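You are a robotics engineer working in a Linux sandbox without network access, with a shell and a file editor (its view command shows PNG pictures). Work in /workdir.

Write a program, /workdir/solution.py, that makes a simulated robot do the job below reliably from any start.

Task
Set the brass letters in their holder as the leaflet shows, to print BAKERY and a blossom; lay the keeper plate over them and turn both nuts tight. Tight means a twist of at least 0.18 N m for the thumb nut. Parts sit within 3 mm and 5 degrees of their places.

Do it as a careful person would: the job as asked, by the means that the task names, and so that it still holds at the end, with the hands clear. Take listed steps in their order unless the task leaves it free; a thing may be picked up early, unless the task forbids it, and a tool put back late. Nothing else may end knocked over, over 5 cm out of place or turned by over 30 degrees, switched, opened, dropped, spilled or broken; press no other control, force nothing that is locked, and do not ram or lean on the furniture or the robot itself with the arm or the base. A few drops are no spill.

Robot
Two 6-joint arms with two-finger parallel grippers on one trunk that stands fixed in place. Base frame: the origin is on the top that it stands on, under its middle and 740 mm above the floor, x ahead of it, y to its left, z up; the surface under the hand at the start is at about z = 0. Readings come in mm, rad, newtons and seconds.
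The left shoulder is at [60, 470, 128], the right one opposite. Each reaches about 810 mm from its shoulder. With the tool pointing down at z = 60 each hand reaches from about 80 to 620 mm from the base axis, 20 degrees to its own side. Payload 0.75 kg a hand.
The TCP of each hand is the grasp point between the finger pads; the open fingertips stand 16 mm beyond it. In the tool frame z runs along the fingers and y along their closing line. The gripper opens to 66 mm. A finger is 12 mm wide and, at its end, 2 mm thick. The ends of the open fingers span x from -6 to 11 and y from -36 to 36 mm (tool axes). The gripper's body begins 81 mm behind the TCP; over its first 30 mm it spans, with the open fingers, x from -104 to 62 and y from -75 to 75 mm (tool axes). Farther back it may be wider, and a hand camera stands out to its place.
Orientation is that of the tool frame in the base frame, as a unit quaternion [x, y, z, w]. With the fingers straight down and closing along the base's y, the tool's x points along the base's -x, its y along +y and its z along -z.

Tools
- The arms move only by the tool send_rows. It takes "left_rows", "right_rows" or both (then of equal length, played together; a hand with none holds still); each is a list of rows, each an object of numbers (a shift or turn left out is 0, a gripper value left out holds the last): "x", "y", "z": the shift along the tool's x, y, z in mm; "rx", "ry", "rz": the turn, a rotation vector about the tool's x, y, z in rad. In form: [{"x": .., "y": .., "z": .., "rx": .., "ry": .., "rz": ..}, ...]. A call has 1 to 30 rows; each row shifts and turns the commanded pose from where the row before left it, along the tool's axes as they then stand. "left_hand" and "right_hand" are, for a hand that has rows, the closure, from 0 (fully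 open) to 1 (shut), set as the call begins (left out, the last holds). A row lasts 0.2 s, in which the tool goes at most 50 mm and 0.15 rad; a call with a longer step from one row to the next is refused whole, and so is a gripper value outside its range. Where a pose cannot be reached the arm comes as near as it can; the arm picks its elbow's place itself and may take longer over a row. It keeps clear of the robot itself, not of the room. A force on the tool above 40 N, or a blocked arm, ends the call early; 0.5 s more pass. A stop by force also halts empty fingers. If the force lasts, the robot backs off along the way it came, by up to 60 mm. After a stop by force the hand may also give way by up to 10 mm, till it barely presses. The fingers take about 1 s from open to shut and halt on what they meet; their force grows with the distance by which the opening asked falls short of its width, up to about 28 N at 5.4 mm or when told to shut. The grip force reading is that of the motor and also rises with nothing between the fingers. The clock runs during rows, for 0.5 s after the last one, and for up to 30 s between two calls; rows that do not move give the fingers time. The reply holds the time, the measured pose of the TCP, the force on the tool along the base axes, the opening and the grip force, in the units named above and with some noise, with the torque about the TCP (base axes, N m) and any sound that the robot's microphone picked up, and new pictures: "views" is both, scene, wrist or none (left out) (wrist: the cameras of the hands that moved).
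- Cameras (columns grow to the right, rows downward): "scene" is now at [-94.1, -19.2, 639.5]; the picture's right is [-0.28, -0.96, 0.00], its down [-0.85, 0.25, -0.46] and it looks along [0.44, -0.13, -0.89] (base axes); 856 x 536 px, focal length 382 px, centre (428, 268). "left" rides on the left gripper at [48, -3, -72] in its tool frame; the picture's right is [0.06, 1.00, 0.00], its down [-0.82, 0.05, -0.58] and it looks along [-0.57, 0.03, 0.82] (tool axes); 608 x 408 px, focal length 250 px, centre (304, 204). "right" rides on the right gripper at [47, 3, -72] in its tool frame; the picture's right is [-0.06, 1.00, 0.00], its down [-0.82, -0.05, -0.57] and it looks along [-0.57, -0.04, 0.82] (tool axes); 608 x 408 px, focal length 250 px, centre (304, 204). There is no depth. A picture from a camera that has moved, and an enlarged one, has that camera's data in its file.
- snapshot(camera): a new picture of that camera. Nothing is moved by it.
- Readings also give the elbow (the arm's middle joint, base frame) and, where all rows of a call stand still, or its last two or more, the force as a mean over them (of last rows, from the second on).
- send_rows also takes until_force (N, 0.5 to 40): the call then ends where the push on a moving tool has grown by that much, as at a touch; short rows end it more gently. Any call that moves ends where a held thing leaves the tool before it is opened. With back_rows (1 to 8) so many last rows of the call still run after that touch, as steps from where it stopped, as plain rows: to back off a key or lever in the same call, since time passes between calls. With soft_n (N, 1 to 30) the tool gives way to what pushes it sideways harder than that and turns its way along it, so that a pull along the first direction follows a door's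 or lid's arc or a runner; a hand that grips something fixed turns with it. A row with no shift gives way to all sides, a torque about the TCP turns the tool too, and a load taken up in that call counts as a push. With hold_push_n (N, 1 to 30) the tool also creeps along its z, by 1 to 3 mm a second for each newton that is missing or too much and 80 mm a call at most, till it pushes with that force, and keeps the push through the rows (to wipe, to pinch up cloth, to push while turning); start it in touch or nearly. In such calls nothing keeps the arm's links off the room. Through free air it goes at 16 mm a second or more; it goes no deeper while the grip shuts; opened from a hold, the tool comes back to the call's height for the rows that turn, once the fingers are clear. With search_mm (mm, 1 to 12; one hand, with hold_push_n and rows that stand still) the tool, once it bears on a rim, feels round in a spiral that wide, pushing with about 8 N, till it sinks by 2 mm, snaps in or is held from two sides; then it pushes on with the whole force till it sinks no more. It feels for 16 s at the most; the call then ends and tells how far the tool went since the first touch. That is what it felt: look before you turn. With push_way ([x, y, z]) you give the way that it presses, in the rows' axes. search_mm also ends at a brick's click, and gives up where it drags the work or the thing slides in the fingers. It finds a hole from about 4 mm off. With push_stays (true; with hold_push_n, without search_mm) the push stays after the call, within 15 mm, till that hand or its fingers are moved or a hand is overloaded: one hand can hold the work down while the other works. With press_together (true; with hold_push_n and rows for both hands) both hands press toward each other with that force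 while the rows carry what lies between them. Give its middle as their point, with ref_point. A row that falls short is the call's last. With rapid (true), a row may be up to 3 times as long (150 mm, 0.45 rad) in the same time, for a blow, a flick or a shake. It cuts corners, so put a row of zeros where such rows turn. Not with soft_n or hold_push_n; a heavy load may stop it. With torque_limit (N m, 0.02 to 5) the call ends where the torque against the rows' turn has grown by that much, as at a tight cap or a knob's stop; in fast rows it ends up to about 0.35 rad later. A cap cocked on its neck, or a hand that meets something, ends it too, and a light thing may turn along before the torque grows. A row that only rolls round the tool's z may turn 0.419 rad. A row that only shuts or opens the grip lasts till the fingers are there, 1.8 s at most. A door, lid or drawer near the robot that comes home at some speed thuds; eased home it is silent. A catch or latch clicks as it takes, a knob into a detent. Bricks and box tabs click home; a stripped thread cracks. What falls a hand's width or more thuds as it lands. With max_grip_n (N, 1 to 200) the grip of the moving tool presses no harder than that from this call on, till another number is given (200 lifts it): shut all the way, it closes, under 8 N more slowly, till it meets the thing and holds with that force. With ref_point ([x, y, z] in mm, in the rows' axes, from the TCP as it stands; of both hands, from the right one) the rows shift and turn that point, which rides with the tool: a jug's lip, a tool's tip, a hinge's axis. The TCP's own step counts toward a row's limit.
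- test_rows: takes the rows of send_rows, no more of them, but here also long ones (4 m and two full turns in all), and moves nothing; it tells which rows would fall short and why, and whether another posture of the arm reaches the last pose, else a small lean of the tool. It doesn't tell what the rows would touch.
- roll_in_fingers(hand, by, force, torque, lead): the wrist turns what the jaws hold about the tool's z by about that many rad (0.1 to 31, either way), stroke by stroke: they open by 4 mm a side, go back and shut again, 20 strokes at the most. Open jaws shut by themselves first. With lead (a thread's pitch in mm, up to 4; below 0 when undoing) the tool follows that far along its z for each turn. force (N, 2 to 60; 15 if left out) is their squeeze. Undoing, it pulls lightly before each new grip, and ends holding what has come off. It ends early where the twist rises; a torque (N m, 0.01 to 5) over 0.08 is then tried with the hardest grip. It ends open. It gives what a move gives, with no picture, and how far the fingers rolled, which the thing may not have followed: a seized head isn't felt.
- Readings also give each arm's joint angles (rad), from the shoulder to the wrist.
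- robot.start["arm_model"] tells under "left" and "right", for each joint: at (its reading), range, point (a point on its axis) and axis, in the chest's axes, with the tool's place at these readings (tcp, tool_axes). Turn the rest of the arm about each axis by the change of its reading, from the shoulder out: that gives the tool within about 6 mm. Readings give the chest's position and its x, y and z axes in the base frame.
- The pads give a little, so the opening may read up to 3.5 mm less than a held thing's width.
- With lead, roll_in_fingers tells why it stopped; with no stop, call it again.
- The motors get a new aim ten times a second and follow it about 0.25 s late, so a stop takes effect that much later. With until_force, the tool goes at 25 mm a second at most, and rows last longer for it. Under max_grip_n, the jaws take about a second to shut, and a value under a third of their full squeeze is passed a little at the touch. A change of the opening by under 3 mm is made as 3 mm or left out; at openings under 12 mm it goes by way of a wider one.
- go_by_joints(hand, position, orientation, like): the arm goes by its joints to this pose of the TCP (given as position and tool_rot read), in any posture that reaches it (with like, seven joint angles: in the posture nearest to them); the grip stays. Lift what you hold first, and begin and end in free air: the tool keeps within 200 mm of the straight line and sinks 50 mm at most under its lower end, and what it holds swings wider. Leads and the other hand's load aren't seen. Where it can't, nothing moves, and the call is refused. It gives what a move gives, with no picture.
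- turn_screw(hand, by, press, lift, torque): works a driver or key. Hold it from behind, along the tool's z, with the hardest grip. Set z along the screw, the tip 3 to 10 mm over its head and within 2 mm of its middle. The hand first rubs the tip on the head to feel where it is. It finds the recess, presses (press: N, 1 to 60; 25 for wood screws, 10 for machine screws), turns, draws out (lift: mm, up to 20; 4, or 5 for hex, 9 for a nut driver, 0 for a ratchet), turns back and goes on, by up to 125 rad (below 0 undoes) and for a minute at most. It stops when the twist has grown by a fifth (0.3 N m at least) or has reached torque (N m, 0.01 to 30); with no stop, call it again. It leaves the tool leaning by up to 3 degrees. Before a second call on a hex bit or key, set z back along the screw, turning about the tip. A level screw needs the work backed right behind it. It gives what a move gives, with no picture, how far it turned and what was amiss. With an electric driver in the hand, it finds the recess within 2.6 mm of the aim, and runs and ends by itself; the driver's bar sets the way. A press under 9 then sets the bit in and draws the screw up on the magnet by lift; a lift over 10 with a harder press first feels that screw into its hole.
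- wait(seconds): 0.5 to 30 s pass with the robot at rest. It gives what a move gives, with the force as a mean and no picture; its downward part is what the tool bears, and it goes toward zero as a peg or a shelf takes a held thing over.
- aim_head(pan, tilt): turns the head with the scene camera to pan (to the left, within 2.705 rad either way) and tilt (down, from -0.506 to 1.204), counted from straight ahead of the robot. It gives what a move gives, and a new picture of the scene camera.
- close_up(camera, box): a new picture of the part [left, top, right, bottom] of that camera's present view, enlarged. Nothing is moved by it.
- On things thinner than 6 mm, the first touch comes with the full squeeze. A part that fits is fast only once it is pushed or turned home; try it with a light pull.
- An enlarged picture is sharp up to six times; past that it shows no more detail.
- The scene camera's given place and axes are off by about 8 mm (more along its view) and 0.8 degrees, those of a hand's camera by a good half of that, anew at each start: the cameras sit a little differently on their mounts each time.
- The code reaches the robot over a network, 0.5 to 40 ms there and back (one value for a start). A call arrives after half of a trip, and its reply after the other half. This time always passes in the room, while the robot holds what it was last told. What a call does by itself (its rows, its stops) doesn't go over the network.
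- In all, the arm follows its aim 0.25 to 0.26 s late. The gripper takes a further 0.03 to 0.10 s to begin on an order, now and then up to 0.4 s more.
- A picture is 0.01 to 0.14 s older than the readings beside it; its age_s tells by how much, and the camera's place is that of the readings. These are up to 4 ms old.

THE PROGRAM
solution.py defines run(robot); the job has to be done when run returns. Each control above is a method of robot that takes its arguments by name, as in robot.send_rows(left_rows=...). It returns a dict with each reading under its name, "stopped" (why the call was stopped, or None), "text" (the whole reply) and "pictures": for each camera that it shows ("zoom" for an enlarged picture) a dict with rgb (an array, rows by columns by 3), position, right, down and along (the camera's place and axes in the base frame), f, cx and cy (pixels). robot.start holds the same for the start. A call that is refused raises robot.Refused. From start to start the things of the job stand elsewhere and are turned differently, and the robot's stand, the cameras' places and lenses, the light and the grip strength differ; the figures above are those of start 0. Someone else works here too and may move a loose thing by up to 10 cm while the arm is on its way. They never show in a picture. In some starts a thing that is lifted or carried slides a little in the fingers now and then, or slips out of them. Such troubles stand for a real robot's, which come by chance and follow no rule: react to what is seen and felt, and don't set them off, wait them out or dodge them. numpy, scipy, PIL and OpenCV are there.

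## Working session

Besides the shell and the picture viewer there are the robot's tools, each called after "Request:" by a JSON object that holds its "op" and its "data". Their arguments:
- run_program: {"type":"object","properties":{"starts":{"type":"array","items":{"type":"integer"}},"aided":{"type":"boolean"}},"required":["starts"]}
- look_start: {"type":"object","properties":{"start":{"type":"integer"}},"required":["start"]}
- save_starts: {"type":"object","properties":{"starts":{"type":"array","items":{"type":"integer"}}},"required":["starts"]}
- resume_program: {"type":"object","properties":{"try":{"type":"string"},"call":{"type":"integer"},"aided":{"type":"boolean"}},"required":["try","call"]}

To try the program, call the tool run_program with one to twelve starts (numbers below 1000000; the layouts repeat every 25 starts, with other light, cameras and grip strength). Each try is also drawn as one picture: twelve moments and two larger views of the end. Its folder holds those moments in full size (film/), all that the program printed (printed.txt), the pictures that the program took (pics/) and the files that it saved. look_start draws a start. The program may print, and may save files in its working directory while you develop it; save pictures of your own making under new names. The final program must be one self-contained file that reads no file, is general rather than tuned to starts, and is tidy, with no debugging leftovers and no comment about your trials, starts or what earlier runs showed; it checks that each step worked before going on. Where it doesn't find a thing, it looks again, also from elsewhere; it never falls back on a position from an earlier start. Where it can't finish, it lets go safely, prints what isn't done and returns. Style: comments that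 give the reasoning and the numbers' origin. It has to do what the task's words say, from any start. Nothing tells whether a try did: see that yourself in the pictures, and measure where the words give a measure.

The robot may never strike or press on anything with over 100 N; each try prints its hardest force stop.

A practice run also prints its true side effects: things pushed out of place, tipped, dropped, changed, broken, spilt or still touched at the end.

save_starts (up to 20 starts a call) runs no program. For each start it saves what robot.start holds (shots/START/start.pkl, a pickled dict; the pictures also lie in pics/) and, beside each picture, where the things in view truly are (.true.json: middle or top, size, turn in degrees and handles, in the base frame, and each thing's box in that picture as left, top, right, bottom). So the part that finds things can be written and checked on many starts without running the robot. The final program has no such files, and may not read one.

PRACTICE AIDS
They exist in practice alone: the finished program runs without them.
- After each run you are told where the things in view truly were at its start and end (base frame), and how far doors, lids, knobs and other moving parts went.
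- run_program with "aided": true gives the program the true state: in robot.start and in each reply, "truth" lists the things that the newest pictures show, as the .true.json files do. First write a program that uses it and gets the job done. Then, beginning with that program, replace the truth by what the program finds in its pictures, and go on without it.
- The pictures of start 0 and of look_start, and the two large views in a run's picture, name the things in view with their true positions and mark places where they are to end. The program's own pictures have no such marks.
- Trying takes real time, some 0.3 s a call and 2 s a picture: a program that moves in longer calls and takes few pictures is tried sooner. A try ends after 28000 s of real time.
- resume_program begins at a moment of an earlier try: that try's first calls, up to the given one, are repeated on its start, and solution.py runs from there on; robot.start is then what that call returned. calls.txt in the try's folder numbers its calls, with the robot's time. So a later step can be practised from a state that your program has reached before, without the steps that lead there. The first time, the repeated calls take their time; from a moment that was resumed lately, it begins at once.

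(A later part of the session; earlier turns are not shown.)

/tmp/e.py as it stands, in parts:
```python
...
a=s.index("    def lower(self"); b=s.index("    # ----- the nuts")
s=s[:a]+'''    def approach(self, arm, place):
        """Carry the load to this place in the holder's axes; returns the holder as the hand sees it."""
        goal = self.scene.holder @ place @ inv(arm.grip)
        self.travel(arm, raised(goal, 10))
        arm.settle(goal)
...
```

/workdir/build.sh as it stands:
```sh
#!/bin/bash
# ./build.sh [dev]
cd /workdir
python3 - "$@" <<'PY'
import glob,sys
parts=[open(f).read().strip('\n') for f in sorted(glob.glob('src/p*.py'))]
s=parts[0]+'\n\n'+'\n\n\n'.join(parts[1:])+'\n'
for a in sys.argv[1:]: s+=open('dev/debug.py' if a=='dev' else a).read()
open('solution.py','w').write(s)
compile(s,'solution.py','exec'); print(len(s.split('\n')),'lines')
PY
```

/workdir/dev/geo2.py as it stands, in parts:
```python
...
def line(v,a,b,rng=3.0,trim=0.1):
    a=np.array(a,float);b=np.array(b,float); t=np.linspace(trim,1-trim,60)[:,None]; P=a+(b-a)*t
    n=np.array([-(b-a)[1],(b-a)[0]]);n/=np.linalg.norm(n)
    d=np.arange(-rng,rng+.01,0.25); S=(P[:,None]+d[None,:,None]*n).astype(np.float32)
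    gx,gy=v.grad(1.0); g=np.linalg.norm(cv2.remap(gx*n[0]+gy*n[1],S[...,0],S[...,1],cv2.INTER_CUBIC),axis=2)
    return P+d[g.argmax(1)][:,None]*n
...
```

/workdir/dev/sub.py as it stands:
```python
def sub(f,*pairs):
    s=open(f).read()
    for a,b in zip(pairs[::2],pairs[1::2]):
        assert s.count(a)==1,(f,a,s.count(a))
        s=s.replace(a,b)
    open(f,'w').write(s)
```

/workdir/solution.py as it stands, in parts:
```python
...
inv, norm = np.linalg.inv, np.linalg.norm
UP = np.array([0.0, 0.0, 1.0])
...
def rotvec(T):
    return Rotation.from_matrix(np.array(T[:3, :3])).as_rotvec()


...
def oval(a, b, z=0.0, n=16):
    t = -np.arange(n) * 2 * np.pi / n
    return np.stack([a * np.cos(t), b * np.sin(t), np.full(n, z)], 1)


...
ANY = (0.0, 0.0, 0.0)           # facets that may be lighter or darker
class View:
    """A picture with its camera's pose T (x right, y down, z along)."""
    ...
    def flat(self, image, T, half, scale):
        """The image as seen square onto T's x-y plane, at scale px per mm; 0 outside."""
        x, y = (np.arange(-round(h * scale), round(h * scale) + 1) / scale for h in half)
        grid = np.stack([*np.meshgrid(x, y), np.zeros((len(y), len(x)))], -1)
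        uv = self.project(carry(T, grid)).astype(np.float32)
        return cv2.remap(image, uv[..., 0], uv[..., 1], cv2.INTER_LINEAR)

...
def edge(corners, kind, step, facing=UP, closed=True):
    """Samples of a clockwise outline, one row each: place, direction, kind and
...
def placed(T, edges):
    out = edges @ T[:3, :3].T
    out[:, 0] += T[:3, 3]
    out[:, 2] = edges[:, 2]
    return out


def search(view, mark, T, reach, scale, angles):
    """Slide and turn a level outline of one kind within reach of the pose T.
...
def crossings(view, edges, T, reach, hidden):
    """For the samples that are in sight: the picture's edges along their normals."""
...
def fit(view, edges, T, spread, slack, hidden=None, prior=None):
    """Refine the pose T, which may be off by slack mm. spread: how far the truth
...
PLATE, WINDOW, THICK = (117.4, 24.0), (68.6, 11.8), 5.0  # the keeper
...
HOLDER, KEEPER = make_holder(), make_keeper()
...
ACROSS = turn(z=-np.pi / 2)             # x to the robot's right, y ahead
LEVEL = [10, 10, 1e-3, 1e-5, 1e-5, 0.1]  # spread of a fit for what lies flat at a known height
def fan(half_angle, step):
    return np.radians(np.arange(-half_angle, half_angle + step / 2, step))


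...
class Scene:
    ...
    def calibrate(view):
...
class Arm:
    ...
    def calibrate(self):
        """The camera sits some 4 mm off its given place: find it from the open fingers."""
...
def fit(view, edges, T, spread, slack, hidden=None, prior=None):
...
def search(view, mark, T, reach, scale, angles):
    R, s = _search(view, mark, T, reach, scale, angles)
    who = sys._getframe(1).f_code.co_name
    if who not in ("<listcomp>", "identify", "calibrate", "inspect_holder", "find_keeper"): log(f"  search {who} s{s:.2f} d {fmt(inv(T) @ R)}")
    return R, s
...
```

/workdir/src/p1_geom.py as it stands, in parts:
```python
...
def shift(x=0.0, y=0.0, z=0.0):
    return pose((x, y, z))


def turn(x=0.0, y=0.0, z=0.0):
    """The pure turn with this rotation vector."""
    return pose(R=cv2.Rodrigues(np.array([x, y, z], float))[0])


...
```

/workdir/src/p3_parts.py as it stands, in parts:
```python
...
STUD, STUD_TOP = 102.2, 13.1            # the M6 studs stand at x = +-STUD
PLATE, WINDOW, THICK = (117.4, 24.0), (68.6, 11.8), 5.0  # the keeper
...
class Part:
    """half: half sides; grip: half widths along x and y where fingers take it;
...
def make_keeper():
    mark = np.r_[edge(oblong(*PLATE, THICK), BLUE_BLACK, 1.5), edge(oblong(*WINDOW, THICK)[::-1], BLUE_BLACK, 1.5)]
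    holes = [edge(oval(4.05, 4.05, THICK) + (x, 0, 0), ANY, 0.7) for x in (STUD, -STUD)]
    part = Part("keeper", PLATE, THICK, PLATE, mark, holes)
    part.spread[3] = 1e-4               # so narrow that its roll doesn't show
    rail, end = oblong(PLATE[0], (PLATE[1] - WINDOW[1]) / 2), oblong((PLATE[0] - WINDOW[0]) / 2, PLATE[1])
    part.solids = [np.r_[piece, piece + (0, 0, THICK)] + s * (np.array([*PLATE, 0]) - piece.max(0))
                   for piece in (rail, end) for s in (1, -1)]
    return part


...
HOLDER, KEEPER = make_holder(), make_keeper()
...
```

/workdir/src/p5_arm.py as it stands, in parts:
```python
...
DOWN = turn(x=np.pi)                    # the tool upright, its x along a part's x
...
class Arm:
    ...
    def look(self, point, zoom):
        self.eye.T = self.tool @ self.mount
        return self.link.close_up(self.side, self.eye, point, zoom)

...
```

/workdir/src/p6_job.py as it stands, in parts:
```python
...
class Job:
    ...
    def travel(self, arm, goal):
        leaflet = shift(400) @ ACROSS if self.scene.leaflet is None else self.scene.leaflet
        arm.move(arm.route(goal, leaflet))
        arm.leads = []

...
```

```bash
cd /workdir; grep -n "^\(15[2-9]\) " runs/019_start0/calls.txt | head -3; sed -n '347,352p;495,505p' runs/019_start0/calls.txt; grep "^\[1\(4[6-9]\|5[0-9]\) " runs/019_start0/log.txt | cut -c1-160; cat start0/pics/000_scene.true.json 2>/dev/null | head -20; ls shots/0/pics
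```

```text
152:152 242.7 s send_rows
153:153 243.7 s aim_head
154:154 244.5 s close_up
347 542.8 s send_rows
348 542.8 s snapshot
349 542.9 s snapshot
350 544.8 s send_rows
351 544.8 s close_up
352 546.9 s send_rows
495 729.1 s close_up
496 731.1 s send_rows
497 731.2 s close_up
498 732.2 s send_rows
499 732.2 s close_up
500 733.3 s send_rows
501 733.3 s close_up
502 737.6 s send_rows
503 737.6 s close_up
504 742.2 s send_rows
505 742.2 s close_up
[146 t727]   fit70 check_grip q0.75 d [ 0.  -0.   0.1] r[ 0. -0. -0.]
[146 t727]   grip [  4.5   0.3 -13.9] r[-0.2  0.4 -0.5] w47.2
[146 t727]   search sight_holder s0.51 d [ 2.   0.7 -0. ] r[ 0. -0. -1.]
[146 t727]   fit71 sight_holder q0.95 d [1.7 0.4 2.8] r[ 0.6 -0.2  0.4]
[146 t727]   level [ 160.2 -115.4   23.8] h-90.6 tilt[-0. -0.] bias [ 1.1  0.3 -0. ] load [-6.2 -1.1 23. ] r[-0.5  0.4  0.8]
[147 t729]  settle right [ 159.9 -108.9   56.4] err [-0.7  1.   1. ] r[-0.4 -0.2 -0.2] lead [-5.9 -0.2 -2.3] F[0.7 0.9 0.3]
[148 t729]   fit72 check_grip q0.71 d [ 0.  0. -0.] r[ 0.  0. -0.]
[148 t729]   grip [  4.5   0.3 -13.9] r[-0.2  0.4 -0.5] w47.2
[148 t729]   fit73 sight_holder q0.96 d [ 0.1 -0.  -0.1] r[ 0.  -0.1  0.1]
[148 t729]   level [ 160.2 -115.4   23.7] h-90.5 tilt[-0. -0.] bias [ 1.2  0.3 -0. ] load [-2.9 -0.7 19.8] r[ 0.2 -0.3 -0.3]
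[149 t731]  settle right [ 159.9 -108.9   56.3] err [ 0.4 -0.8 -1.1] r[ 0.1  0.1 -0.1] lead [-6.6  1.1 -0.7] F[0.9 0.9 1. ]
[150 t731]   fit74 check_grip q0.66 d [-0.1 -0.  -0.1] r[0. 0. 0.]
[150 t731]   grip [  4.5   0.2 -14. ] r[-0.2  0.4 -0.5] w47.2
[150 t731]   fit75 sight_holder q0.97 d [0.3 0.  0.3] r[ 0. -0. -0.]
[150 t731]   level [ 160.2 -115.7   24.1] h-90.6 tilt[-0. -0.] bias [ 1.2  0.4 -0. ] load [-1.5  0.4 17.2] r[-0.1  0.1 -0.1]
[151 t732]  move right [ 159.9 -109.2   47.7] err [0.7 0.7 0.8] r[ 0.2 -0.  -0.1] F[ 0.4 -0.4  2.1]
[152 t732]   fit76 check_grip q0.64 d [-0.2  0.1 -0. ] r[-0.   0.9  0.1]
[152 t732]   grip [  4.2   0.3 -14. ] r[-0.2  1.3 -0.4] w47.2
[152 t732]   fit77 sight_holder q0.93 d [-0.3  0.3 -0.3] r[ 0.   0.3 -0.1]
[152 t732]   level [ 160.5 -115.6   23.8] h-90.7 tilt[ 0. -0.] bias [ 0.9  0.4 -0. ] load [-2.7  0.5 10.7] r[-0.   0.9  0.1]
[152 t732] DOWN [-2.7  0.5 10.7 -0.   0.9  0.1]
[153 t733]  move right [ 159.9 -109.2   43. ] err [0.5 1.8 2.1] r[ 0.  -0.1 -0.1] F[-0.2 -0.3  5.9]
[154 t733]   fit78 check_grip q0.70 d [ 0.4  0.1 -0.3] r[0.  2.9 0.2]
[154 t733]   grip [  4.6   0.4 -14.3] r[-0.2  4.3 -0.2] w47.2
[154 t733]   fit79 sight_holder q0.81 d [ 0.   0.2 -0.4] r[ 0.  -0.1  0. ]
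[154 t733]   level [ 160.3 -115.7   23.7] h-90.5 tilt[-0. -0.] bias [ 1.   0.4 -0. ] load [-3.6  0.5  7.2] r[0.1 4.  0.2]
[154 t733] DOWN [-3.6  0.5  7.2  0.1  4.   0.2]
[155 t738] STIR 5 [ 159.6 -108.4   43.3] F[-0.2  2.2  5.2]
[156 t738]   fit80 check_grip q0.73 d [ 1.2  0.1 -0.8] r[-0.   0.6  0.2]
[156 t738]   grip [  5.7   0.5 -15.2] r[-0.2  4.9  0. ] w47.2
[156 t738]   fit81 sight_holder q0.98 d [-0.2  0.3 -0.3] r[-0.  -0.1  0.2]
[156 t738]   level [ 160.4 -115.5   23.7] h-90.4 tilt[-0.  0.] bias [ 1.1  0.4 -0. ] load [-1.2 -0.3  4.4] r[-0.1  4.1  0.9]
[156 t738] DOWN [-1.2 -0.3  4.4 -0.1  4.1  0.9]
[157 t742] STIR 7 [ 160.4 -108.4   38.6] F[ 2.   7.6 -2.1]
[158 t742]   fit82 check_grip q0.83 d [-1.  -0.1  1.4] r[-0.  -3.  -0.3]
[158 t742]   grip [  4.8   0.4 -13.7] r[-0.2  1.9 -0.3] w47.2
[158 t742]   fit83 sight_holder q0.98 d [-0.2  0.5 -0.2] r[-0.  -0.1  0.4]
[158 t742]   level [ 160.7 -115.6   23.9] h-90.2 tilt[-0.  0.] bias [ 1.2  0.3 -0. ] load [-2.1  0.2  1.1] r[-0.1  0.9  0.4]
[158 t742] DOWN [-2.1  0.2  1.1 -0.1  0.9  0.4]
[159 t743]  move right [ 159.9 -109.2   40. ] err [ 0.5  1.1 -1.8] r[-0.3  0.1  0.4] F[1.9 5.6 1.9]
[159 t743] NUT IN
000_left.json
000_left.png
000_left.true.json
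000_right.json
000_right.png
000_right.true.json
000_scene.json
000_scene.png
000_scene.true.json
```

```bash
cd /workdir; cat > dev/k2.py <<'EOF'
def run(robot):
    j = _J["j"] = Job(robot)
    L, R = j.left, j.right
    def save(name, v): cv2.imwrite(name + ".png", v.rgb[..., ::-1])
    save("r_far", R.look((160, -42, 35), 6)); save("r_all", R.look((160, -42, 35), 1))
    for k, (x, y, z, h, lean) in enumerate([(160, 110, 75, 90, 0.45), (250, 70, 75, 45, 0.45)]):
        T = shift(x, y, z) @ turn(z=np.radians(h)) @ turn(y=lean) @ DOWN
        j.travel(L, T)
        save(f"l{k}_all", L.look((160, -42, 35), 1.5)); save(f"l{k}_far", L.look((160, -45, 35), 6))
EOF
./build.sh dev dev/k2.py
```

```text
1258 lines
```

Request:
{"op": "resume_program", "data": {"try": "019_start0", "call": 501}}

```text
start 0: the program ran to its end; ended at 742 s after 10 calls; force stops 0; side effects: type keeper is still touched; picture: runs/020_start0/film.png
truly, at the start (base frame, mm): letter b block middle [324.0, 171.0, 12.0], turned 20.0 degrees; letter a block middle [-9.0, -131.0, 12.0], turned 118.0 degrees; letter k block middle [179.0, 214.0, 12.0], turned -90.0 degrees; letter e block middle [277.0, 20.0, 12.0], turned -103.0 degrees; letter r block middle [223.0, -477.0, 12.0], turned 126.0 degrees; letter y block middle [154.0, 119.0, 12.0], turned -99.0 degrees; blossom block middle [201.0, -341.0, 12.0], turned -2.0 degrees; keeper plate middle [255.0, -193.0, 17.0], turned -91.0 degrees; thumb nut middle [101.0, 333.0, 5.0], turned 2.0 degrees; thumb nut middle [288.0, -357.0, 5.0], turned 45.0 degrees; leaflet middle [478.0, -164.0, 133.0], turned -102.0 degrees; keeper rest middle [255.0, -193.0, 7.0], turned -91.0 degrees; type holder middle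 [160.0, -110.0, 20.0], turned -90.0 degrees; letter p block middle [70.0, 80.0, 12.0], turned -86.0 degrees; letter f block middle [80.0, -380.0, 12.0], turned -85.0 degrees; gold foil reel middle [560.0, -440.0, 50.0], turned 90.0 degrees
truly, at the end (base frame, mm): letter b block middle [159.0, -171.0, 26.0], turned -90.0 degrees; letter a block middle [159.0, -152.0, 26.0], turned -90.0 degrees; letter k block middle [159.0, -131.0, 26.0], turned -90.0 degrees; letter e block middle [159.0, -112.0, 26.0], turned -90.0 degrees; letter r block middle [159.0, -93.0, 26.0], turned -90.0 degrees; letter y block middle [159.0, -73.0, 26.0], turned -90.0 degrees; blossom block middle [159.0, -52.0, 26.0], turned 90.0 degrees; keeper plate middle [159.0, -112.0, 29.0], turned -89.0 degrees; thumb nut middle [101.0, 333.0, 5.0], turned 2.0 degrees; thumb nut middle [288.0, -357.0, 5.0], turned 45.0 degrees; type holder middle [159.0, -111.0, 20.0], turned -90.0 degrees; keeper rest middle [253.0, -195.0, 7.0], turned -91.0 degrees; letter p block middle [70.0, 80.0, 12.0], turned -86.0 degrees; letter f block middle [80.0, -380.0, 12.0], turned -85.0 degrees; leaflet middle [478.0, -164.0, 133.0], turned -102.0 degrees
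truly, parts that move: cake slice blank right side turns from 90 (shut) to 0 (open) degrees: -0 at the start, -0 to -0 on the way, -0 at the end; cake slice blank right ear turns from 107 (shut) to 0 (open) degrees: -0 at the start, -0 to -0 on the way, -0 at the end
```

```bash
cd /workdir/runs/020_start0; python3 -c "
from PIL import Image
n=['r_all','r_far','l0_all','l0_far','l1_all','l1_far']
im=Image.new('RGB',(1216,1224))
for i,k in enumerate(n): im.paste(Image.open(k+'.png'),((i%2)*608,(i//2)*408))
im.save('/workdir/pics/a.png')"
```

```text
(no output)
```

View /workdir/pics/a.png

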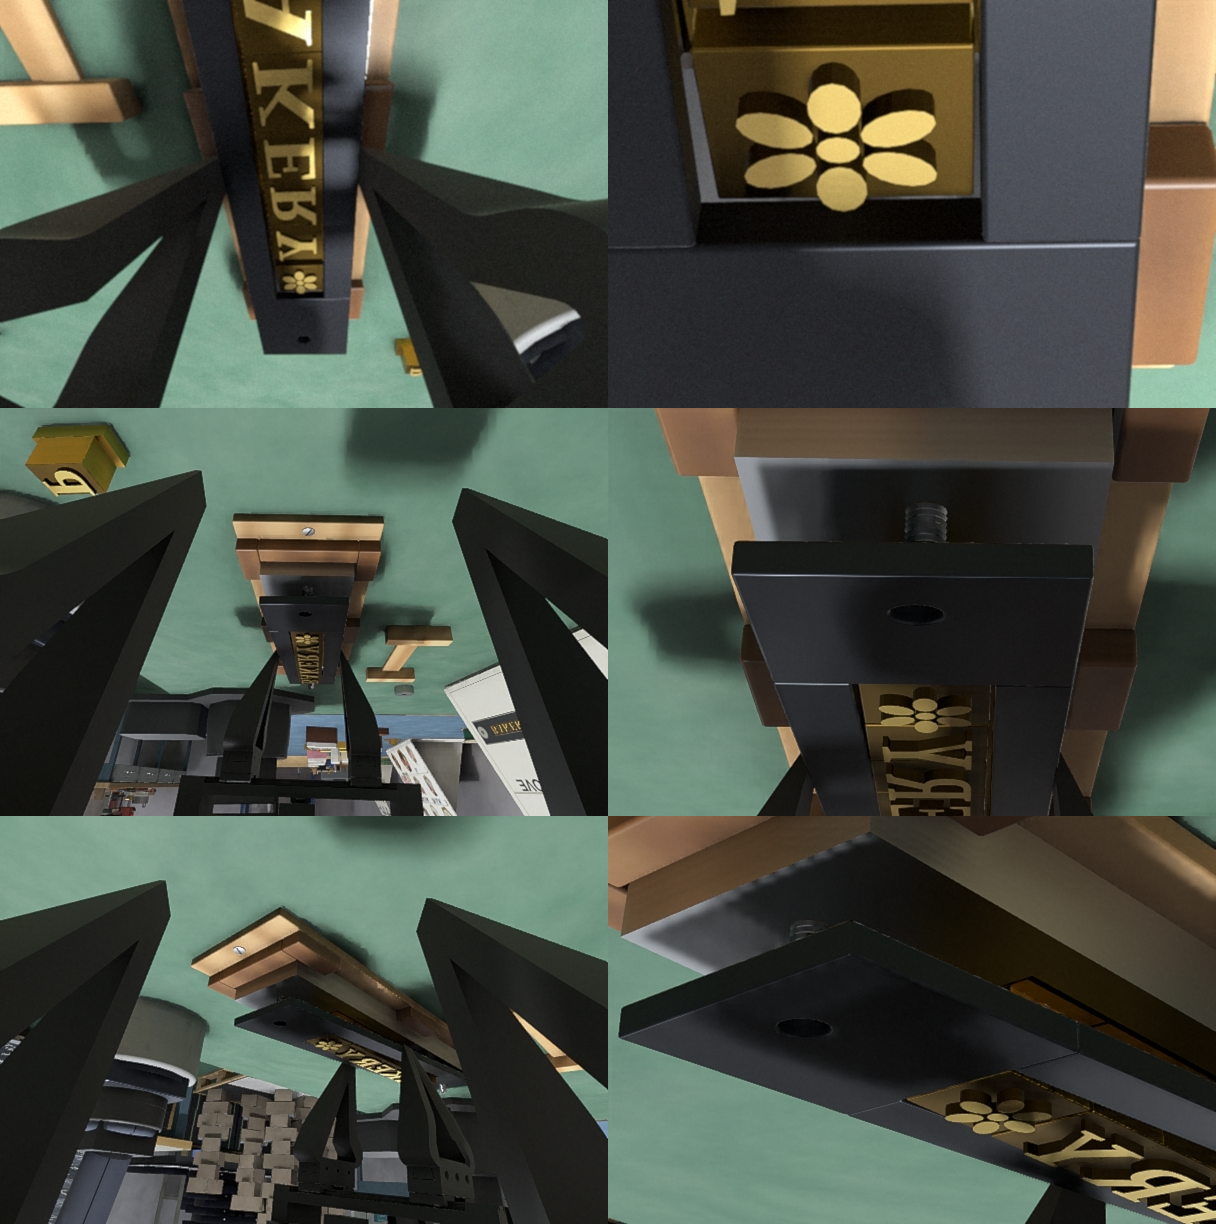

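```bash
cd /workdir; cat > /tmp/e.py <<'EOF'
exec(open('dev/sub.py').read())
sub('src/p3_parts.py','''    holes = [edge(oval(4.05, 4.05, THICK) + (x, 0, 0), ANY, 0.7) for x in (STUD, -STUD)]
    part = Part("keeper", PLATE, THICK, PLATE, mark, holes)
''','''    part = Part("keeper", PLATE, THICK, PLATE, mark)
    # Its walls are black too: where one faces the camera, the outline is that wall's lower edge.
    upper, lower = mark.copy(), placed(shift(z=-THICK), mark)
    wall = np.cross(UP, mark[:, 1])
    upper[:, 3], lower[:, 3] = 0.15 * UP - wall, 0.15 * UP + wall
    holes = [edge(oval(4.05, 4.05, THICK) + (x, 0, 0), ANY, 0.7) for x in (STUD, -STUD)]
    part.edges = np.concatenate([upper, lower, *holes])
''')
EOF
python3 /tmp/e.py; ./build.sh
cat > dev/kfit.py <<'EOF'
import sys,re,pickle
exec(open('solution.py').read())
np.set_printoptions(precision=1, suppress=True, linewidth=220)
def load(d,n):
    p,edges,T,spread,slack,hid,who=pickle.load(open(f'runs/{d}/f{n:03d}.pkl','rb'))
    p['rgb']=cv2.imdecode(p['rgb'],1)
    return View(p),edges.astype(float),T,spread,slack,None if hid is None else cv2.imdecode(hid,0),who
def overlay(view,edges,R,hidden,k=2):
    im = cv2.resize(view.rgb[..., ::-1], None, fx=k, fy=k, interpolation=cv2.INTER_CUBIC)
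    c = crossings(view, edges, R, 2, hidden)
    for (u, v), ok in zip(c[1], (c[4] * (np.abs(c[3]) < 1.3)).max(1) > 0.25):
        cv2.circle(im, (int((u + .5) * k), int((v + .5) * k)), 1, (255, 255, 0) if ok else (0, 0, 255), -1)
    return im
if __name__=='__main__':
    d='019_start0'
    for n in map(int,sys.argv[1:]):
        v,e,T,sp,sl,h,who=load(d,n); v2,e2,H,sp2,sl2,h2,_=load(d,n+1)
        H=fit(v2,e2,H,sp2,sl2,h2)[0]
        A,qa=fit(v,e,T,sp,sl,h)
        B,qb=fit(v,KEEPER.edges,A,sp,1.5,h); B,qb=fit(v,KEEPER.edges,B,sp,1.5,h)
        f=lambda X:np.r_[(inv(H)@X)[:3,3],np.degrees(rotvec(inv(H)@X))]
        print(n,who,f(A),round(qa,2),'new',f(B),round(qb,2))
    cv2.imwrite('pics/a.png',overlay(v,KEEPER.edges,B,h))
EOF
grep -B3 "DOWN" runs/019_start0/log.txt | grep -c check_grip; for c in 50 114 116 158 200 392 603 648 152 154 150; do grep "^\[$c .*check_grip" runs/019_start0/log.txt | head -1 | sed 's/.*fit\([0-9]*\) .*/\1/'; done | xargs python3 dev/kfit.py
```

```text
1181 lines
0
24 check_grip [-1.5 -0.2  6.   0.1  0.1  0.4] 0.69 new [-1.7  0.2  7.1  0.1 -0.5  0.6] 0.82
62 check_grip [ 3.7  0.   3.7 -0.   0.4  0.2] 0.7 new [ 2.7  0.4  5.6 -0.  -0.8  0.4] 0.77
64 check_grip [ 5.2  0.1  2.6 -0.1  0.5  0.3] 0.79 new [ 5.6  0.5  4.5 -0.1 -0.9  0.5] 0.69
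82 check_grip [-2.1  0.2  1.1 -0.1  0.9  0.4] 0.83 new [-2.9  0.6  3.5 -0.1 -0.5  0.6] 0.62
100 check_grip [-3.5  0.1  3.6 -0.4  1.6  0.5] 0.83 new [-3.4  0.4  5.9 -0.3  0.4  0.6] 0.79
215 check_grip [-1.9  0.5  4.1  0.1  0.7  0.4] 0.74 new [-2.   0.9  6.5  0.2 -0.5  0.5] 0.75
345 check_grip [-2.5  0.5  1.3 -0.6  0.3  0.6] 0.83 new [-3.2  0.9  3.5 -0.6 -1.   0.8] 0.57
363 check_grip [-2.2  0.4  2.2  0.   2.5  0.8] 0.8 new [-2.6  0.6  5.7  0.   0.5  0.7] 0.76
76 check_grip [-2.7  0.5 10.7 -0.   0.9  0.1] 0.64 new [-2.7  0.5 10.8 -0.   0.8  0.2] 0.87
78 check_grip [-3.6  0.5  7.2  0.1  4.   0.2] 0.7 new [-3.7  0.4  7.4  0.1  3.9  0.2] 0.83
74 check_grip [-1.5  0.4 17.2 -0.1  0.1 -0.1] 0.66 new [-2.5  0.4 17.2 -0.1 -0.1 -0. ] 0.76
```

View /workdir/pics/a.png

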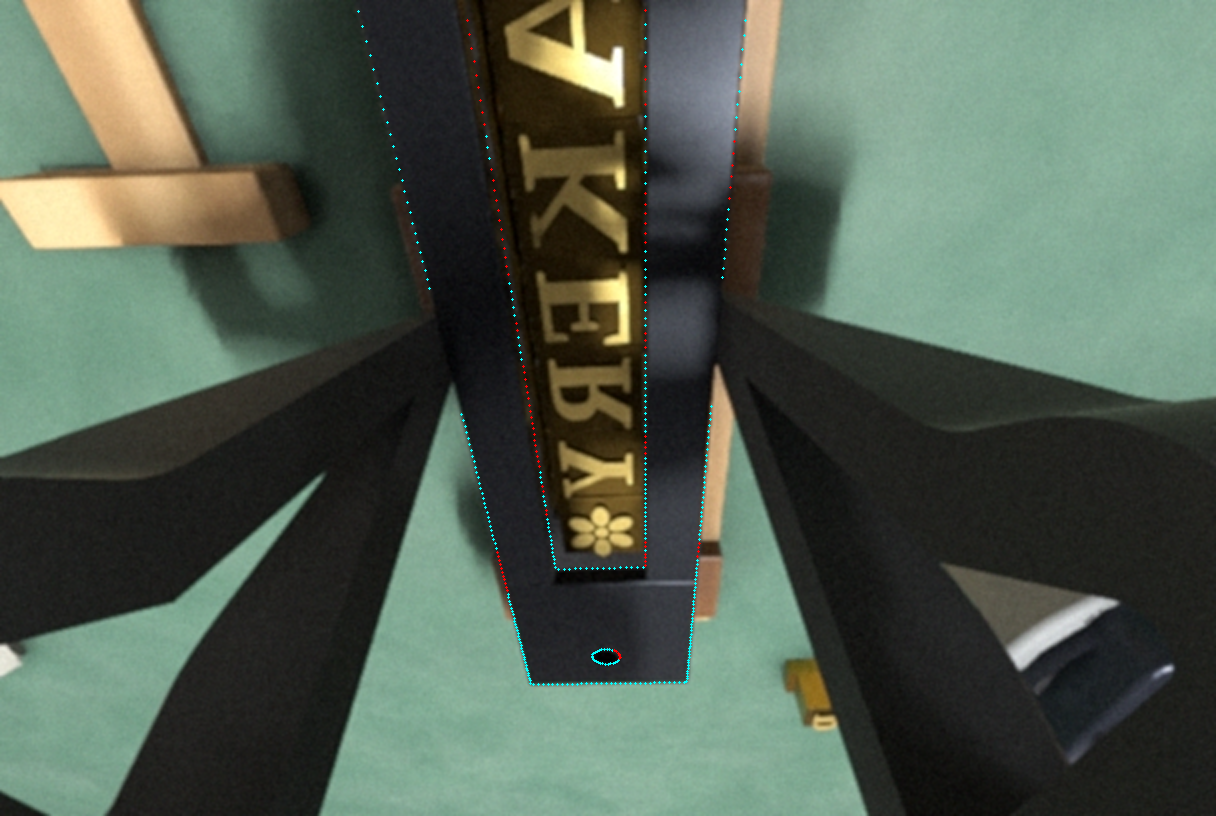

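```bash
cd /workdir; python3 -c "
import json
d=json.load(open('shots/0/pics/000_scene.true.json'))
for t in (d if isinstance(d,list) else d.get('things',d)): 
    s=json.dumps(t)
    if any(k in s for k in ('keeper','holder','block','nut')): print(s[:230])
"; grep " level " runs/017_start0/log.txt | grep load | awk 'NR%4==0' | cut -c1-125 | head -16
```

```text
{"name": "letter b block", "centre": [324.0, 171.0, 12.0], "size": [18.0, 28.0, 23.0], "yaw": 20.0, "tilt": 0, "foot_top_z": [0.0, 23.0], "box": [269, 249, 288, 268]}
{"name": "letter a block", "centre": [-9.0, -131.0, 12.0], "size": [20.0, 28.0, 23.0], "yaw": 118.0, "tilt": 0, "foot_top_z": [0.0, 23.0], "box": [476, 379, 497, 401]}
{"name": "letter k block", "centre": [179.0, 214.0, 12.0], "size": [21.0, 28.0, 23.0], "yaw": -90.0, "tilt": 0, "foot_top_z": [0.0, 23.0], "box": [251, 326, 269, 346]}
{"name": "letter e block", "centre": [277.0, 20.0, 12.0], "size": [17.0, 28.0, 23.0], "yaw": -103.0, "tilt": 0, "foot_top_z": [0.0, 23.0], "box": [355, 252, 366, 269]}
{"name": "letter r block", "centre": [223.0, -477.0, 12.0], "size": [20.0, 28.0, 23.0], "yaw": 126.0, "tilt": 0, "foot_top_z": [0.0, 23.0], "box": [603, 215, 624, 234]}
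{"name": "letter y block", "centre": [154.0, 119.0, 12.0], "size": [20.0, 28.0, 23.0], "yaw": -99.0, "tilt": 0, "foot_top_z": [0.0, 23.0], "box": [309, 326, 324, 345]}
{"name": "blossom block", "centre": [201.0, -341.0, 12.0], "size": [20.0, 28.0, 23.0], "yaw": -2.0, "tilt": 0, "foot_top_z": [0.0, 23.0], "box": [544, 241, 563, 258]}
{"name": "keeper plate", "centre": [255.0, -193.0, 17.0], "size": [235.0, 48.0, 5.0], "yaw": -91.0, "tilt": 0, "foot_top_z": [14.0, 19.0], "box": [409, 219, 534, 267]}
{"name": "thumb nut", "centre": [101.0, 333.0, 5.0], "size": [26.0, 26.0, 10.0], "yaw": 2.0, "tilt": 0, "foot_top_z": [0.0, 11.0], "box": [178, 392, 198, 410]}
{"name": "thumb nut", "centre": [288.0, -357.0, 5.0], "size": [26.0, 26.0, 10.0], "yaw": 45.0, "tilt": 0, "foot_top_z": [0.0, 11.0], "box": [536, 207, 551, 220]}
{"name": "keeper rest", "centre": [255.0, -193.0, 7.0], "size": [150.0, 56.0, 14.0], "yaw": -91.0, "tilt": 0, "foot_top_z": [0.0, 14.0], "box": [431, 223, 514, 267]}
{"name": "type holder", "centre": [160.0, -110.0, 20.0], "size": [235.0, 52.0, 28.0], "yaw": -90.0, "tilt": 0, "foot_top_z": [6.0, 34.0], "box": [376, 268, 512, 328]}
{"name": "letter p block", "centre": [70.0, 80.0, 12.0], "size": [17.0, 28.0, 23.0], "yaw": -86.0, "tilt": 0, "foot_top_z": [0.0, 23.0], "box": [340, 367, 356, 387]}
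{"name": "letter f block", "centre": [80.0, -380.0, 12.0], "size": [16.0, 28.0, 23.0], "yaw": -85.0, "tilt": 0, "foot_top_z": [0.0, 23.0], "box": [596, 292, 613, 308]}
[103 t151]   level [ 160.8 -112.4   23.3] h-91.5 tilt[-0. -0.] bias [ 1.5  0.1 -0. ] load [38.3  2.2 29.6] r[-1.1  0.5  0.7]
[173 t274]   level [ 160.5 -113.5   22.5] h-91.3 tilt[ 0. -0.] bias [-0.1  0.  -0. ] load [16.9  0.8 22.4] r[ 0.  -1.6 -0.3]
[206 t323]   level [ 160.  -112.9   23.1] h-91.5 tilt[-0. -0.] bias [ 1.5 -0.1 -0. ] load [-3.5 -1.9 27. ] r[-0.6  1.6  1.2]
[235 t367]   level [ 159.2 -112.8   22.8] h-91.6 tilt[-0. -0.] bias [ 1.1  0.5 -0. ] load [-19.4   1.4  33.3] r[-1.9  1.7  1.
[244 t378]   level [ 160.1 -114.8   22.2] h-91.3 tilt[-0.  0.] bias [ 0.2 -0.1 -0. ] load [-20.1  -1.1  19.5] r[-0.  -0.2 -0.
[253 t389]   level [ 160.6 -114.4   21.5] h-91.6 tilt[-0. -0.] bias [ 1.  -0.1 -0. ] load [-18.8  -0.3  -6.8] r[0.1 0.9 0.9]
[312 t485]   level [ 159.7 -113.7   22.2] h-91.3 tilt[-0. -0.] bias [ 0.3 -0.1 -0. ] load [-38.7   0.5  20. ] r[ 0.1  0.1 -0.
[342 t530]   level [ 159.5 -113.8   21.7] h-91.5 tilt[-0.  0.] bias [ 1.2 -0.2 -0. ] load [-57.6  -0.3  -6.8] r[0.3 0.1 0.6]
[371 t573]   level [ 160.5 -114.    22.5] h-91.4 tilt[0. 0.] bias [ 0.9 -1.2 -0. ] load [-2.1  0.1 17.6] r[ 1.1 -9.6 -0.7]
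[379 t582]   level [ 160.7 -113.6   22.4] h-91.2 tilt[ 0. -0.] bias [ 0.7 -1.8  0. ] load [-0.5  1.  19.3] r[-0.   0.1  0.2]
[388 t591]   level [ 161.2 -113.6   22.2] h-91.3 tilt[ 0. -0.] bias [ 0.6 -1.6  0. ] load [ 1.9 -0.2 19.3] r[ 0.2 -0.1  0.2]
[396 t600]   level [ 160.8 -113.7   21.8] h-91.3 tilt[ 0. -0.] bias [ 0.7 -0.6 -0. ] load [ 0.7 -1.7 19.8] r[-0.3  0.1  0. ]
[431 t648]   level [ 160.  -115.5   22.6] h-91.3 tilt[-0. -0.] bias [ 1.2 -0.2 -0. ] load [-0.7  0.8 18.9] r[-1.  -0.  -0.2]
```

```bash
cd /workdir; grep -A1 "SURVEY" runs/019_start0/log.txt | grep -v "^--" | sed 's/keeper.*//; s/tilt.*//' | paste - - | cut -c1-220 | head -12;  grep -A1 "SURVEY" runs/017_start0/log.txt | grep -v "^--" | sed 's/keeper.*//; s/tilt.*//' | paste - - | cut -c1-220
```

```text
[15 t548] SURVEY holder [ 160.2 -109.2   21. ] h-90.1 	[15 t548]    seated B:1.46,-0.1,1.0 A:-0.13,-0.1,0.8 K:-0.20,-0.1,0.7 E:-0.09,-0.3,0.9 R:-0.14,-0.2,0.7 Y:-0.16,-0.3,0.6 bl:-0.67,-0.3,0.4
[68 t618] SURVEY holder [ 159.9 -111.8   21. ] h-90.0 	[68 t618]    seated B:-0.26,-0.1,1.1 A:-0.17,-0.1,0.7 K:-0.20,-0.1,0.8 E:-0.08,-0.2,0.9 R:-0.14,-0.1,0.6 Y:-0.18,-0.2,0.7 bl:-0.52,-0.2,0.4
[133 t706] SURVEY holder [ 159.6 -111.8   21. ] h-90.0 	[133 t706]    seated B:-0.12,-0.4,0.6 A:-0.15,-0.3,0.4 K:-0.21,-0.4,0.4 E:-0.10,-0.4,0.4 R:-0.16,-0.4,0.0 Y:-0.25,-0.4,-0.1 bl:-0.83,-0.4,-0.0
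[175 t765] SURVEY holder [ 159.8 -111.7   21. ] h-89.9 	[175 t765]    seated B:-0.16,-0.1,0.7 A:-0.13,-0.2,0.5 K:-0.20,-0.3,0.3 E:-0.11,-0.4,0.4 R:-0.15,-0.4,0.1 Y:-0.23,-0.4,0.0 bl:-1.09,-0.3,0.7
[217 t823] SURVEY holder [ 159.8 -111.6   21. ] h-89.9 	[217 t823]    seated B:0.13,-0.1,0.3 A:-0.12,-0.1,0.2 K:-0.19,-0.3,0.1 E:-0.08,-0.3,0.3 R:-0.14,-0.3,0.2 Y:-0.17,-0.4,0.0 bl:-0.05,-0.4,0.1
[294 t932] SURVEY holder [ 159.9 -111.7   21. ] h-89.8 	[294 t932]    seated B:0.03,-0.2,0.2 A:-0.12,0.6,0.1 K:-0.19,0.2,-0.1 E:-0.09,0.2,0.2 R:-0.15,0.2,-0.1 Y:-0.17,-0.3,0.0 bl:-1.40,-0.1,0.0
[367 t1040] SURVEY holder [ 160.1 -111.6   21. ] h-89.7 	[367 t1040]    seated B:0.07,0.4,0.4 A:-0.14,-0.1,0.3 K:-0.20,0.5,0.1 E:-0.09,0.5,0.3 R:-0.12,0.5,0.2 Y:-0.17,0.0,0.3 bl:-1.69,-0.0,0.2
[410 t1100] SURVEY holder [ 160.1 -111.7   21. ] h-89.7 	[410 t1100]    seated B:-0.04,-0.1,0.3 A:-0.16,-0.1,0.1 K:-0.25,-0.1,-0.1 E:-0.08,-0.1,0.1 R:-0.15,-0.1,-0.1 Y:-0.17,-0.1,-0.0 bl:-0.98,-0.1,0.2
[491 t1214] SURVEY holder [ 160.  -111.8   21. ] h-89.8 	[491 t1214]    seated B:-0.16,0.3,0.4 A:-0.12,0.5,0.4 K:-0.20,-0.1,0.4 E:-0.07,-0.3,0.6 R:-0.14,-0.3,0.4 Y:-0.15,-0.3,0.2 bl:-0.77,-0.3,-0.1
[574 t1331] SURVEY holder [ 159.5 -111.7   21. ] h-90.0 	[574 t1331]    seated B:-0.98,0.5,0.6 A:-0.14,0.3,0.6 K:-0.19,0.1,0.4 E:-0.08,-0.0,0.6 R:-0.12,-0.1,0.4 Y:-0.16,-0.3,0.5 bl:-0.22,-0.4,-0.0
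[621 t1396] SURVEY holder [ 159.5 -111.8   21. ] h-90.0 	[621 t1396]    seated B:-0.96,0.5,0.8 A:-0.15,0.3,0.7 K:-0.19,0.1,0.5 E:-0.09,-0.0,0.6 R:-0.12,-0.1,0.5 Y:-0.16,-0.3,0.5 bl:-0.36,-0.3,0.5
[667 t1458] SURVEY holder [ 159.6 -111.8   21. ] h-90.0 	[667 t1458]    seated B:-0.96,0.5,0.8 A:-0.14,0.3,0.7 K:-0.19,0.1,0.5 E:-0.08,-0.0,0.6 R:-0.13,-0.1,0.5 Y:-0.15,-0.3,0.4 bl:-0.33,-0.3,0.3
[25 t15] SURVEY holder [ 160.3 -109.4   21. ] h-90.0 	[25 t15]    seated 
[59 t77] SURVEY holder [ 160.2 -109.3   21. ] h-90.0 	[59 t77]    seated 
[87 t123] SURVEY holder [ 160.1 -109.4   21. ] h-90.0 	[87 t123]    seated B:1.25,-0.1,1.2
[115 t169] SURVEY holder [ 160.1 -109.4   21. ] h-90.0 	[115 t169]    seated B:1.25,-0.1,1.2 A:-1.81,-0.2,0.8
[143 t216] SURVEY holder [ 160.1 -109.4   21. ] h-90.0 	[143 t216]    seated B:1.25,-0.1,1.2 A:-1.79,-0.2,0.8
[156 t244] SURVEY holder [ 160.1 -109.4   21. ] h-90.0 	[156 t244]    seated B:1.25,-0.1,1.2 A:-1.81,-0.2,0.8
[188 t294] SURVEY holder [ 160.1 -109.4   21. ] h-90.0 	[188 t294]    seated B:1.25,-0.2,1.2 A:-1.07,-0.1,1.1 K:-0.62,-0.1,1.3
[221 t344] SURVEY holder [ 160.1 -109.4   21. ] h-90.0 	[221 t344]    seated B:1.24,-0.2,1.3 A:-1.03,-0.2,1.0 K:-0.28,-0.1,0.6 E:-0.18,-0.2,0.6
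[262 t402] SURVEY holder [ 160.1 -109.3   21. ] h-90.0 	[262 t402]    seated B:1.42,-0.1,1.0 A:-0.13,-0.1,0.9 K:-0.21,-0.0,0.7 E:-0.08,-0.2,1.0 R:-0.73,-0.2,0.6
[291 t452] SURVEY holder [ 160.1 -109.3   21. ] h-90.0 	[291 t452]    seated B:1.41,-0.1,1.0 A:-0.12,-0.1,1.0 K:-0.20,-0.1,0.7 E:-0.09,-0.2,1.0 R:-0.72,-0.2,0.5
[324 t502] SURVEY holder [ 160.1 -109.3   21. ] h-90.1 	[324 t502]    seated B:1.41,-0.1,1.0 A:-0.12,-0.1,1.0 K:-0.20,-0.1,0.7 E:-0.09,-0.2,0.9 R:-0.56,-0.2,0.4 Y:-0.18,-0.3,0.3
[351 t544] SURVEY holder [ 160.2 -109.2   21. ] h-90.1 	[351 t544]    seated B:1.46,-0.1,1.1 A:-0.12,-0.1,1.0 K:-0.20,-0.1,0.7 E:-0.09,-0.2,0.9 R:-0.16,-0.2,0.8 Y:-0.17,-0.3,0.6 bl:-0.65,-0.3,0.4
[416 t625] SURVEY holder [ 159.8 -111.7   21. ] h-89.9 	[416 t625]    seated B:-0.06,-0.4,0.4 A:-0.14,-0.4,0.3 K:-0.23,-0.4,0.1 E:-0.12,-0.4,0.3 R:-0.15,-0.4,0.0 Y:-0.39,-0.4,0.0 bl:-1.03,-0.4,-0.0
```

```bash
cd /workdir; ls runs/017_start0/pics | head -30 | tr '\n' ' '; ls runs/017_start0/pics | wc -l; ls runs/010_start0; sed -n 1,30p dev/t3.py; sed -n 8,16p runs/017_start0/calls.txt | tr '\n' ';'
```

```text
000_left.json 000_left.png 000_right.json 000_right.png 000_scene.json 000_scene.png 001_left.json 001_left.png 002_right.json 002_right.png 006_zoom.json 006_zoom.png 010_zoom.json 010_zoom.png 011_scene.json 011_scene.png 012_zoom.json 012_zoom.png 013_zoom.json 013_zoom.png 014_zoom.json 014_zoom.png 015_zoom.json 015_zoom.png 016_zoom.json 016_zoom.png 017_zoom.json 017_zoom.png 018_zoom.json 018_zoom.png 362
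calls.txt
film
film.png
pics
pics.pkl
printed.txt
solution.py
import glob,pickle,time
from PIL import Image
for f in ('p1_geom','p2_vision','p3_parts'): exec(open(f'src/{f}.py').read())
np.set_printoptions(precision=1,suppress=True,linewidth=200)
RIM=np.array([(-55,415.5,0),(-28,415.5,0),(18,369.4,0),(104,369.4,0),(166,432.8,0),(166,520,0)])
PLATES=np.r_[edge(RIM[::-1],DARK,3,closed=False),edge(RIM*(1,-1,1),DARK,3,closed=False)]
FOOTRING=edge(oval(50,50,41,32)[np.arange(-10,11)],GREY_ON_TABLE,3,closed=False)
LEAF=edge([(210,0,0),(-210,0,0)],BRIGHT,3,closed=False)
ims=[]
for f in sorted(glob.glob('runs/010_*/pics.pkl')):
    p=pickle.load(open(f,'rb')); V=View(p['full']); C=V.T.copy(); t0=time.time(); import json; tr={t['name']:t for t in json.load(open('shots/%s/pics/000_scene.true.json'%f.split('start')[1].split('/')[0]))['things']+p['truth']}
    T,s=search(V,PLATES,np.eye(4),35,0.4,np.radians(np.arange(-3,3.1,.5)))
    T,q=fit(V,placed(inv(C),np.r_[PLATES,FOOTRING]),T@C,[8,8,12,.015,.015,.015],6,prior=C); V.T=C@inv(T)@C
    cal=pickle.load(open('dev/cal.pkl','rb'))[f]; W=View(p['full'],cal)
    print(f[9:16],f'{s:.2f} {q:.2f}',[ (V.at_height(W.project(P),0)-P)[:2] for P in np.array([(0,0,0),(350,-350,0),(350,250,0)])])
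    line=''
    for part,name,z in ((HOLDER,'type holder',21),(KEEPER,'keeper plate',14)):
        T,s=search(V,part.mark,shift(200,-60,z)@turn(z=-np.pi/2),(260,200),0.4,np.radians(np.arange(-90,90,2)))
        T,q=fit(V,part.mark,T,[20,20,2,.005,.005,.1],3); t=tr[name]; line+=f" {name[:6]} {s:.2f} {q:.2f} {T[:2,3]-t['centre'][:2]} {np.degrees(heading(T))-t['yaw']:.1f}"
        if part is HOLDER: H=T
        else: K=T
    L,s=search(V,LEAF,shift(400,-60)@turn(z=-np.pi/2),(260,150),0.4,np.radians(np.arange(-35,35,1))); t=tr.get('leaflet')
    line+=f" leaf {s:.2f} {L[:2,3]} {np.degrees(heading(L)):.0f}"+(f" true {carry(shift(*t['centre'])@turn(z=np.radians(t['yaw'])),[0,-96.5,0])[:2]} {t['yaw']}" if t else '')
    print(line,round(time.time()-t0,1))
    ch=cv2.GaussianBlur(V.log[...,[0,2]]-V.log[...,[1]],(0,0),0.8)
    Z=shift(185,-60,10); half=(300,480); sc=0.5
    med=np.median(V.flat(ch,shift(180,0),(180,330),0.2).reshape(-1,2),0)
    other=(norm(ch-med,axis=2)>0.2)
    known=V.cover([carry(H,np.r_[oblong(140,38,-21),oblong(140,38,-10)]),carry(K,KEEPER.body),carry(K,oblong(75,28,-5))])
    m=V.flat((other&(known==0)).astype(np.float32),Z,half,sc); d=cv2.GaussianBlur(m,(0,0),6*sc)-cv2.GaussianBlur(m,(0,0),18*sc)
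8 14.1 s close_up;9 15.4 s aim_head;10 17.5 s close_up;11 17.7 s close_up;12 17.9 s close_up;13 18.8 s close_up;14 18.9 s close_up;15 19.9 s close_up;16 20.8 s close_up;
```

```bash
cd /workdir; cat > dev/geo14.py <<'EOF'
import json,glob
from PIL import Image
exec(open('solution.py').read())
np.set_printoptions(precision=2, suppress=True, linewidth=220)
def pic(f):
    p=json.load(open(f+'.json')); p['rgb']=np.array(Image.open(f+'.png').convert('RGB')); return p
ims=[]
for d in ('017_start0','017_start4','017_start15'):
    fs=sorted(f[:-4] for f in glob.glob(f'runs/{d}/pics/*.png'))
    i=[k for k,f in enumerate(fs) if f.endswith('scene')][1]
    V=View(pic(fs[i])); C=Scene.calibrate(V); V.T=V.T@C
    K=View(pic(fs[i+1]),V.T); H=View(pic(fs[i+2]),V.T)
    T=search(V,KEEPER.mark,shift(250,-60,14)@ACROSS,(330,220),0.4,fan(88,2))[0]
    T=search(K,KEEPER.mark,T,20,1.2,fan(3,.5))[0]; T=fit(K,KEEPER.edges,T,LEVEL,1)[0]
    def sub(view,E,T,sel,axis):
        sp=[1e-3]*3+[1e-6]*3; sp[axis]=3
        X=E[sel(E[:,0],E[:,1])]; X=np.r_[X,X,X]
        R,q=fit(view,X,T,sp,0.8); return (inv(T)@R)[axis,3]
    E=KEEPER.edges
    for name,x0,x1,base in (('plate',117,118,PLATE[0]),('window',68,69,WINDOW[0]),('hole',95,110,STUD)):
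        o=[sub(K,E,T,lambda p,w:(s*p[:,0]>x0)&(s*p[:,0]<x1)&((abs(w[:,1])>.9)|(name=='hole'))&(abs(p[:,1])<(8 if name=='hole' else 30)),0) for s in (1,-1)]
        print(d,name,round(base+(o[0]-o[1])/2,2),round((o[0]+o[1])/2,2),end=' | ')
    for name,y0,y1,base in (('pw',23.5,24.5,PLATE[1]),('ww',11.5,12,WINDOW[1])):
        o=[sub(K,E,T,lambda p,w:(s*p[:,1]>y0)&(s*p[:,1]<y1)&(abs(w[:,0])>.99),1) for s in (1,-1)]
        print(name,round(base+(o[0]-o[1])/2,2),round((o[0]+o[1])/2,2),end=' | ')
    print()
    G=search(V,HOLDER.mark,shift(250,-60,21)@ACROSS,(260,220),0.4,fan(88,2))[0]; G=fit(H,HOLDER.mark,G,LEVEL,3)[0]; G=fit(H,HOLDER.edges,G,LEVEL,.7)[0]
    for view,P in ((K,T@shift(z=5)),(H,G)):
        row=[]
        for s in (-1,1):
            im=view.flat(view.rgb,P@shift(s*92),(32,14),10)[::-1].copy()
            for x in range(60,125,5): 
                u=int(round((s*x-s*92+32)*10)); cv2.line(im,(u,0),(u,25 if x%10 else 40),(255,0,0),1)
            cv2.line(im,(int((s*68.6-s*92+32)*10),100),(int((s*68.6-s*92+32)*10),180),(0,255,0),1)
            row.append(im)
        ims.append(np.hstack(row))
Image.fromarray(np.vstack(ims[:4])).save('pics/a.png')
EOF
python3 dev/geo14.py
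```

```text
017_start0 plate 117.59 -0.15 | 017_start0 window 70.1 -0.08 | 017_start0 hole 102.71 -0.17 | pw 23.63 0.27 | ww 12.61 0.89 | 
017_start4 plate 117.69 0.1 | 017_start4 window 70.13 0.32 | 017_start4 hole 102.78 0.14 | pw 23.76 0.17 | ww 12.51 0.77 | 
017_start15 plate 117.74 0.29 | 017_start15 window 70.13 0.52 | 017_start15 hole 102.84 0.33 | pw 23.3 0.61 | ww 12.57 0.87 | 
```

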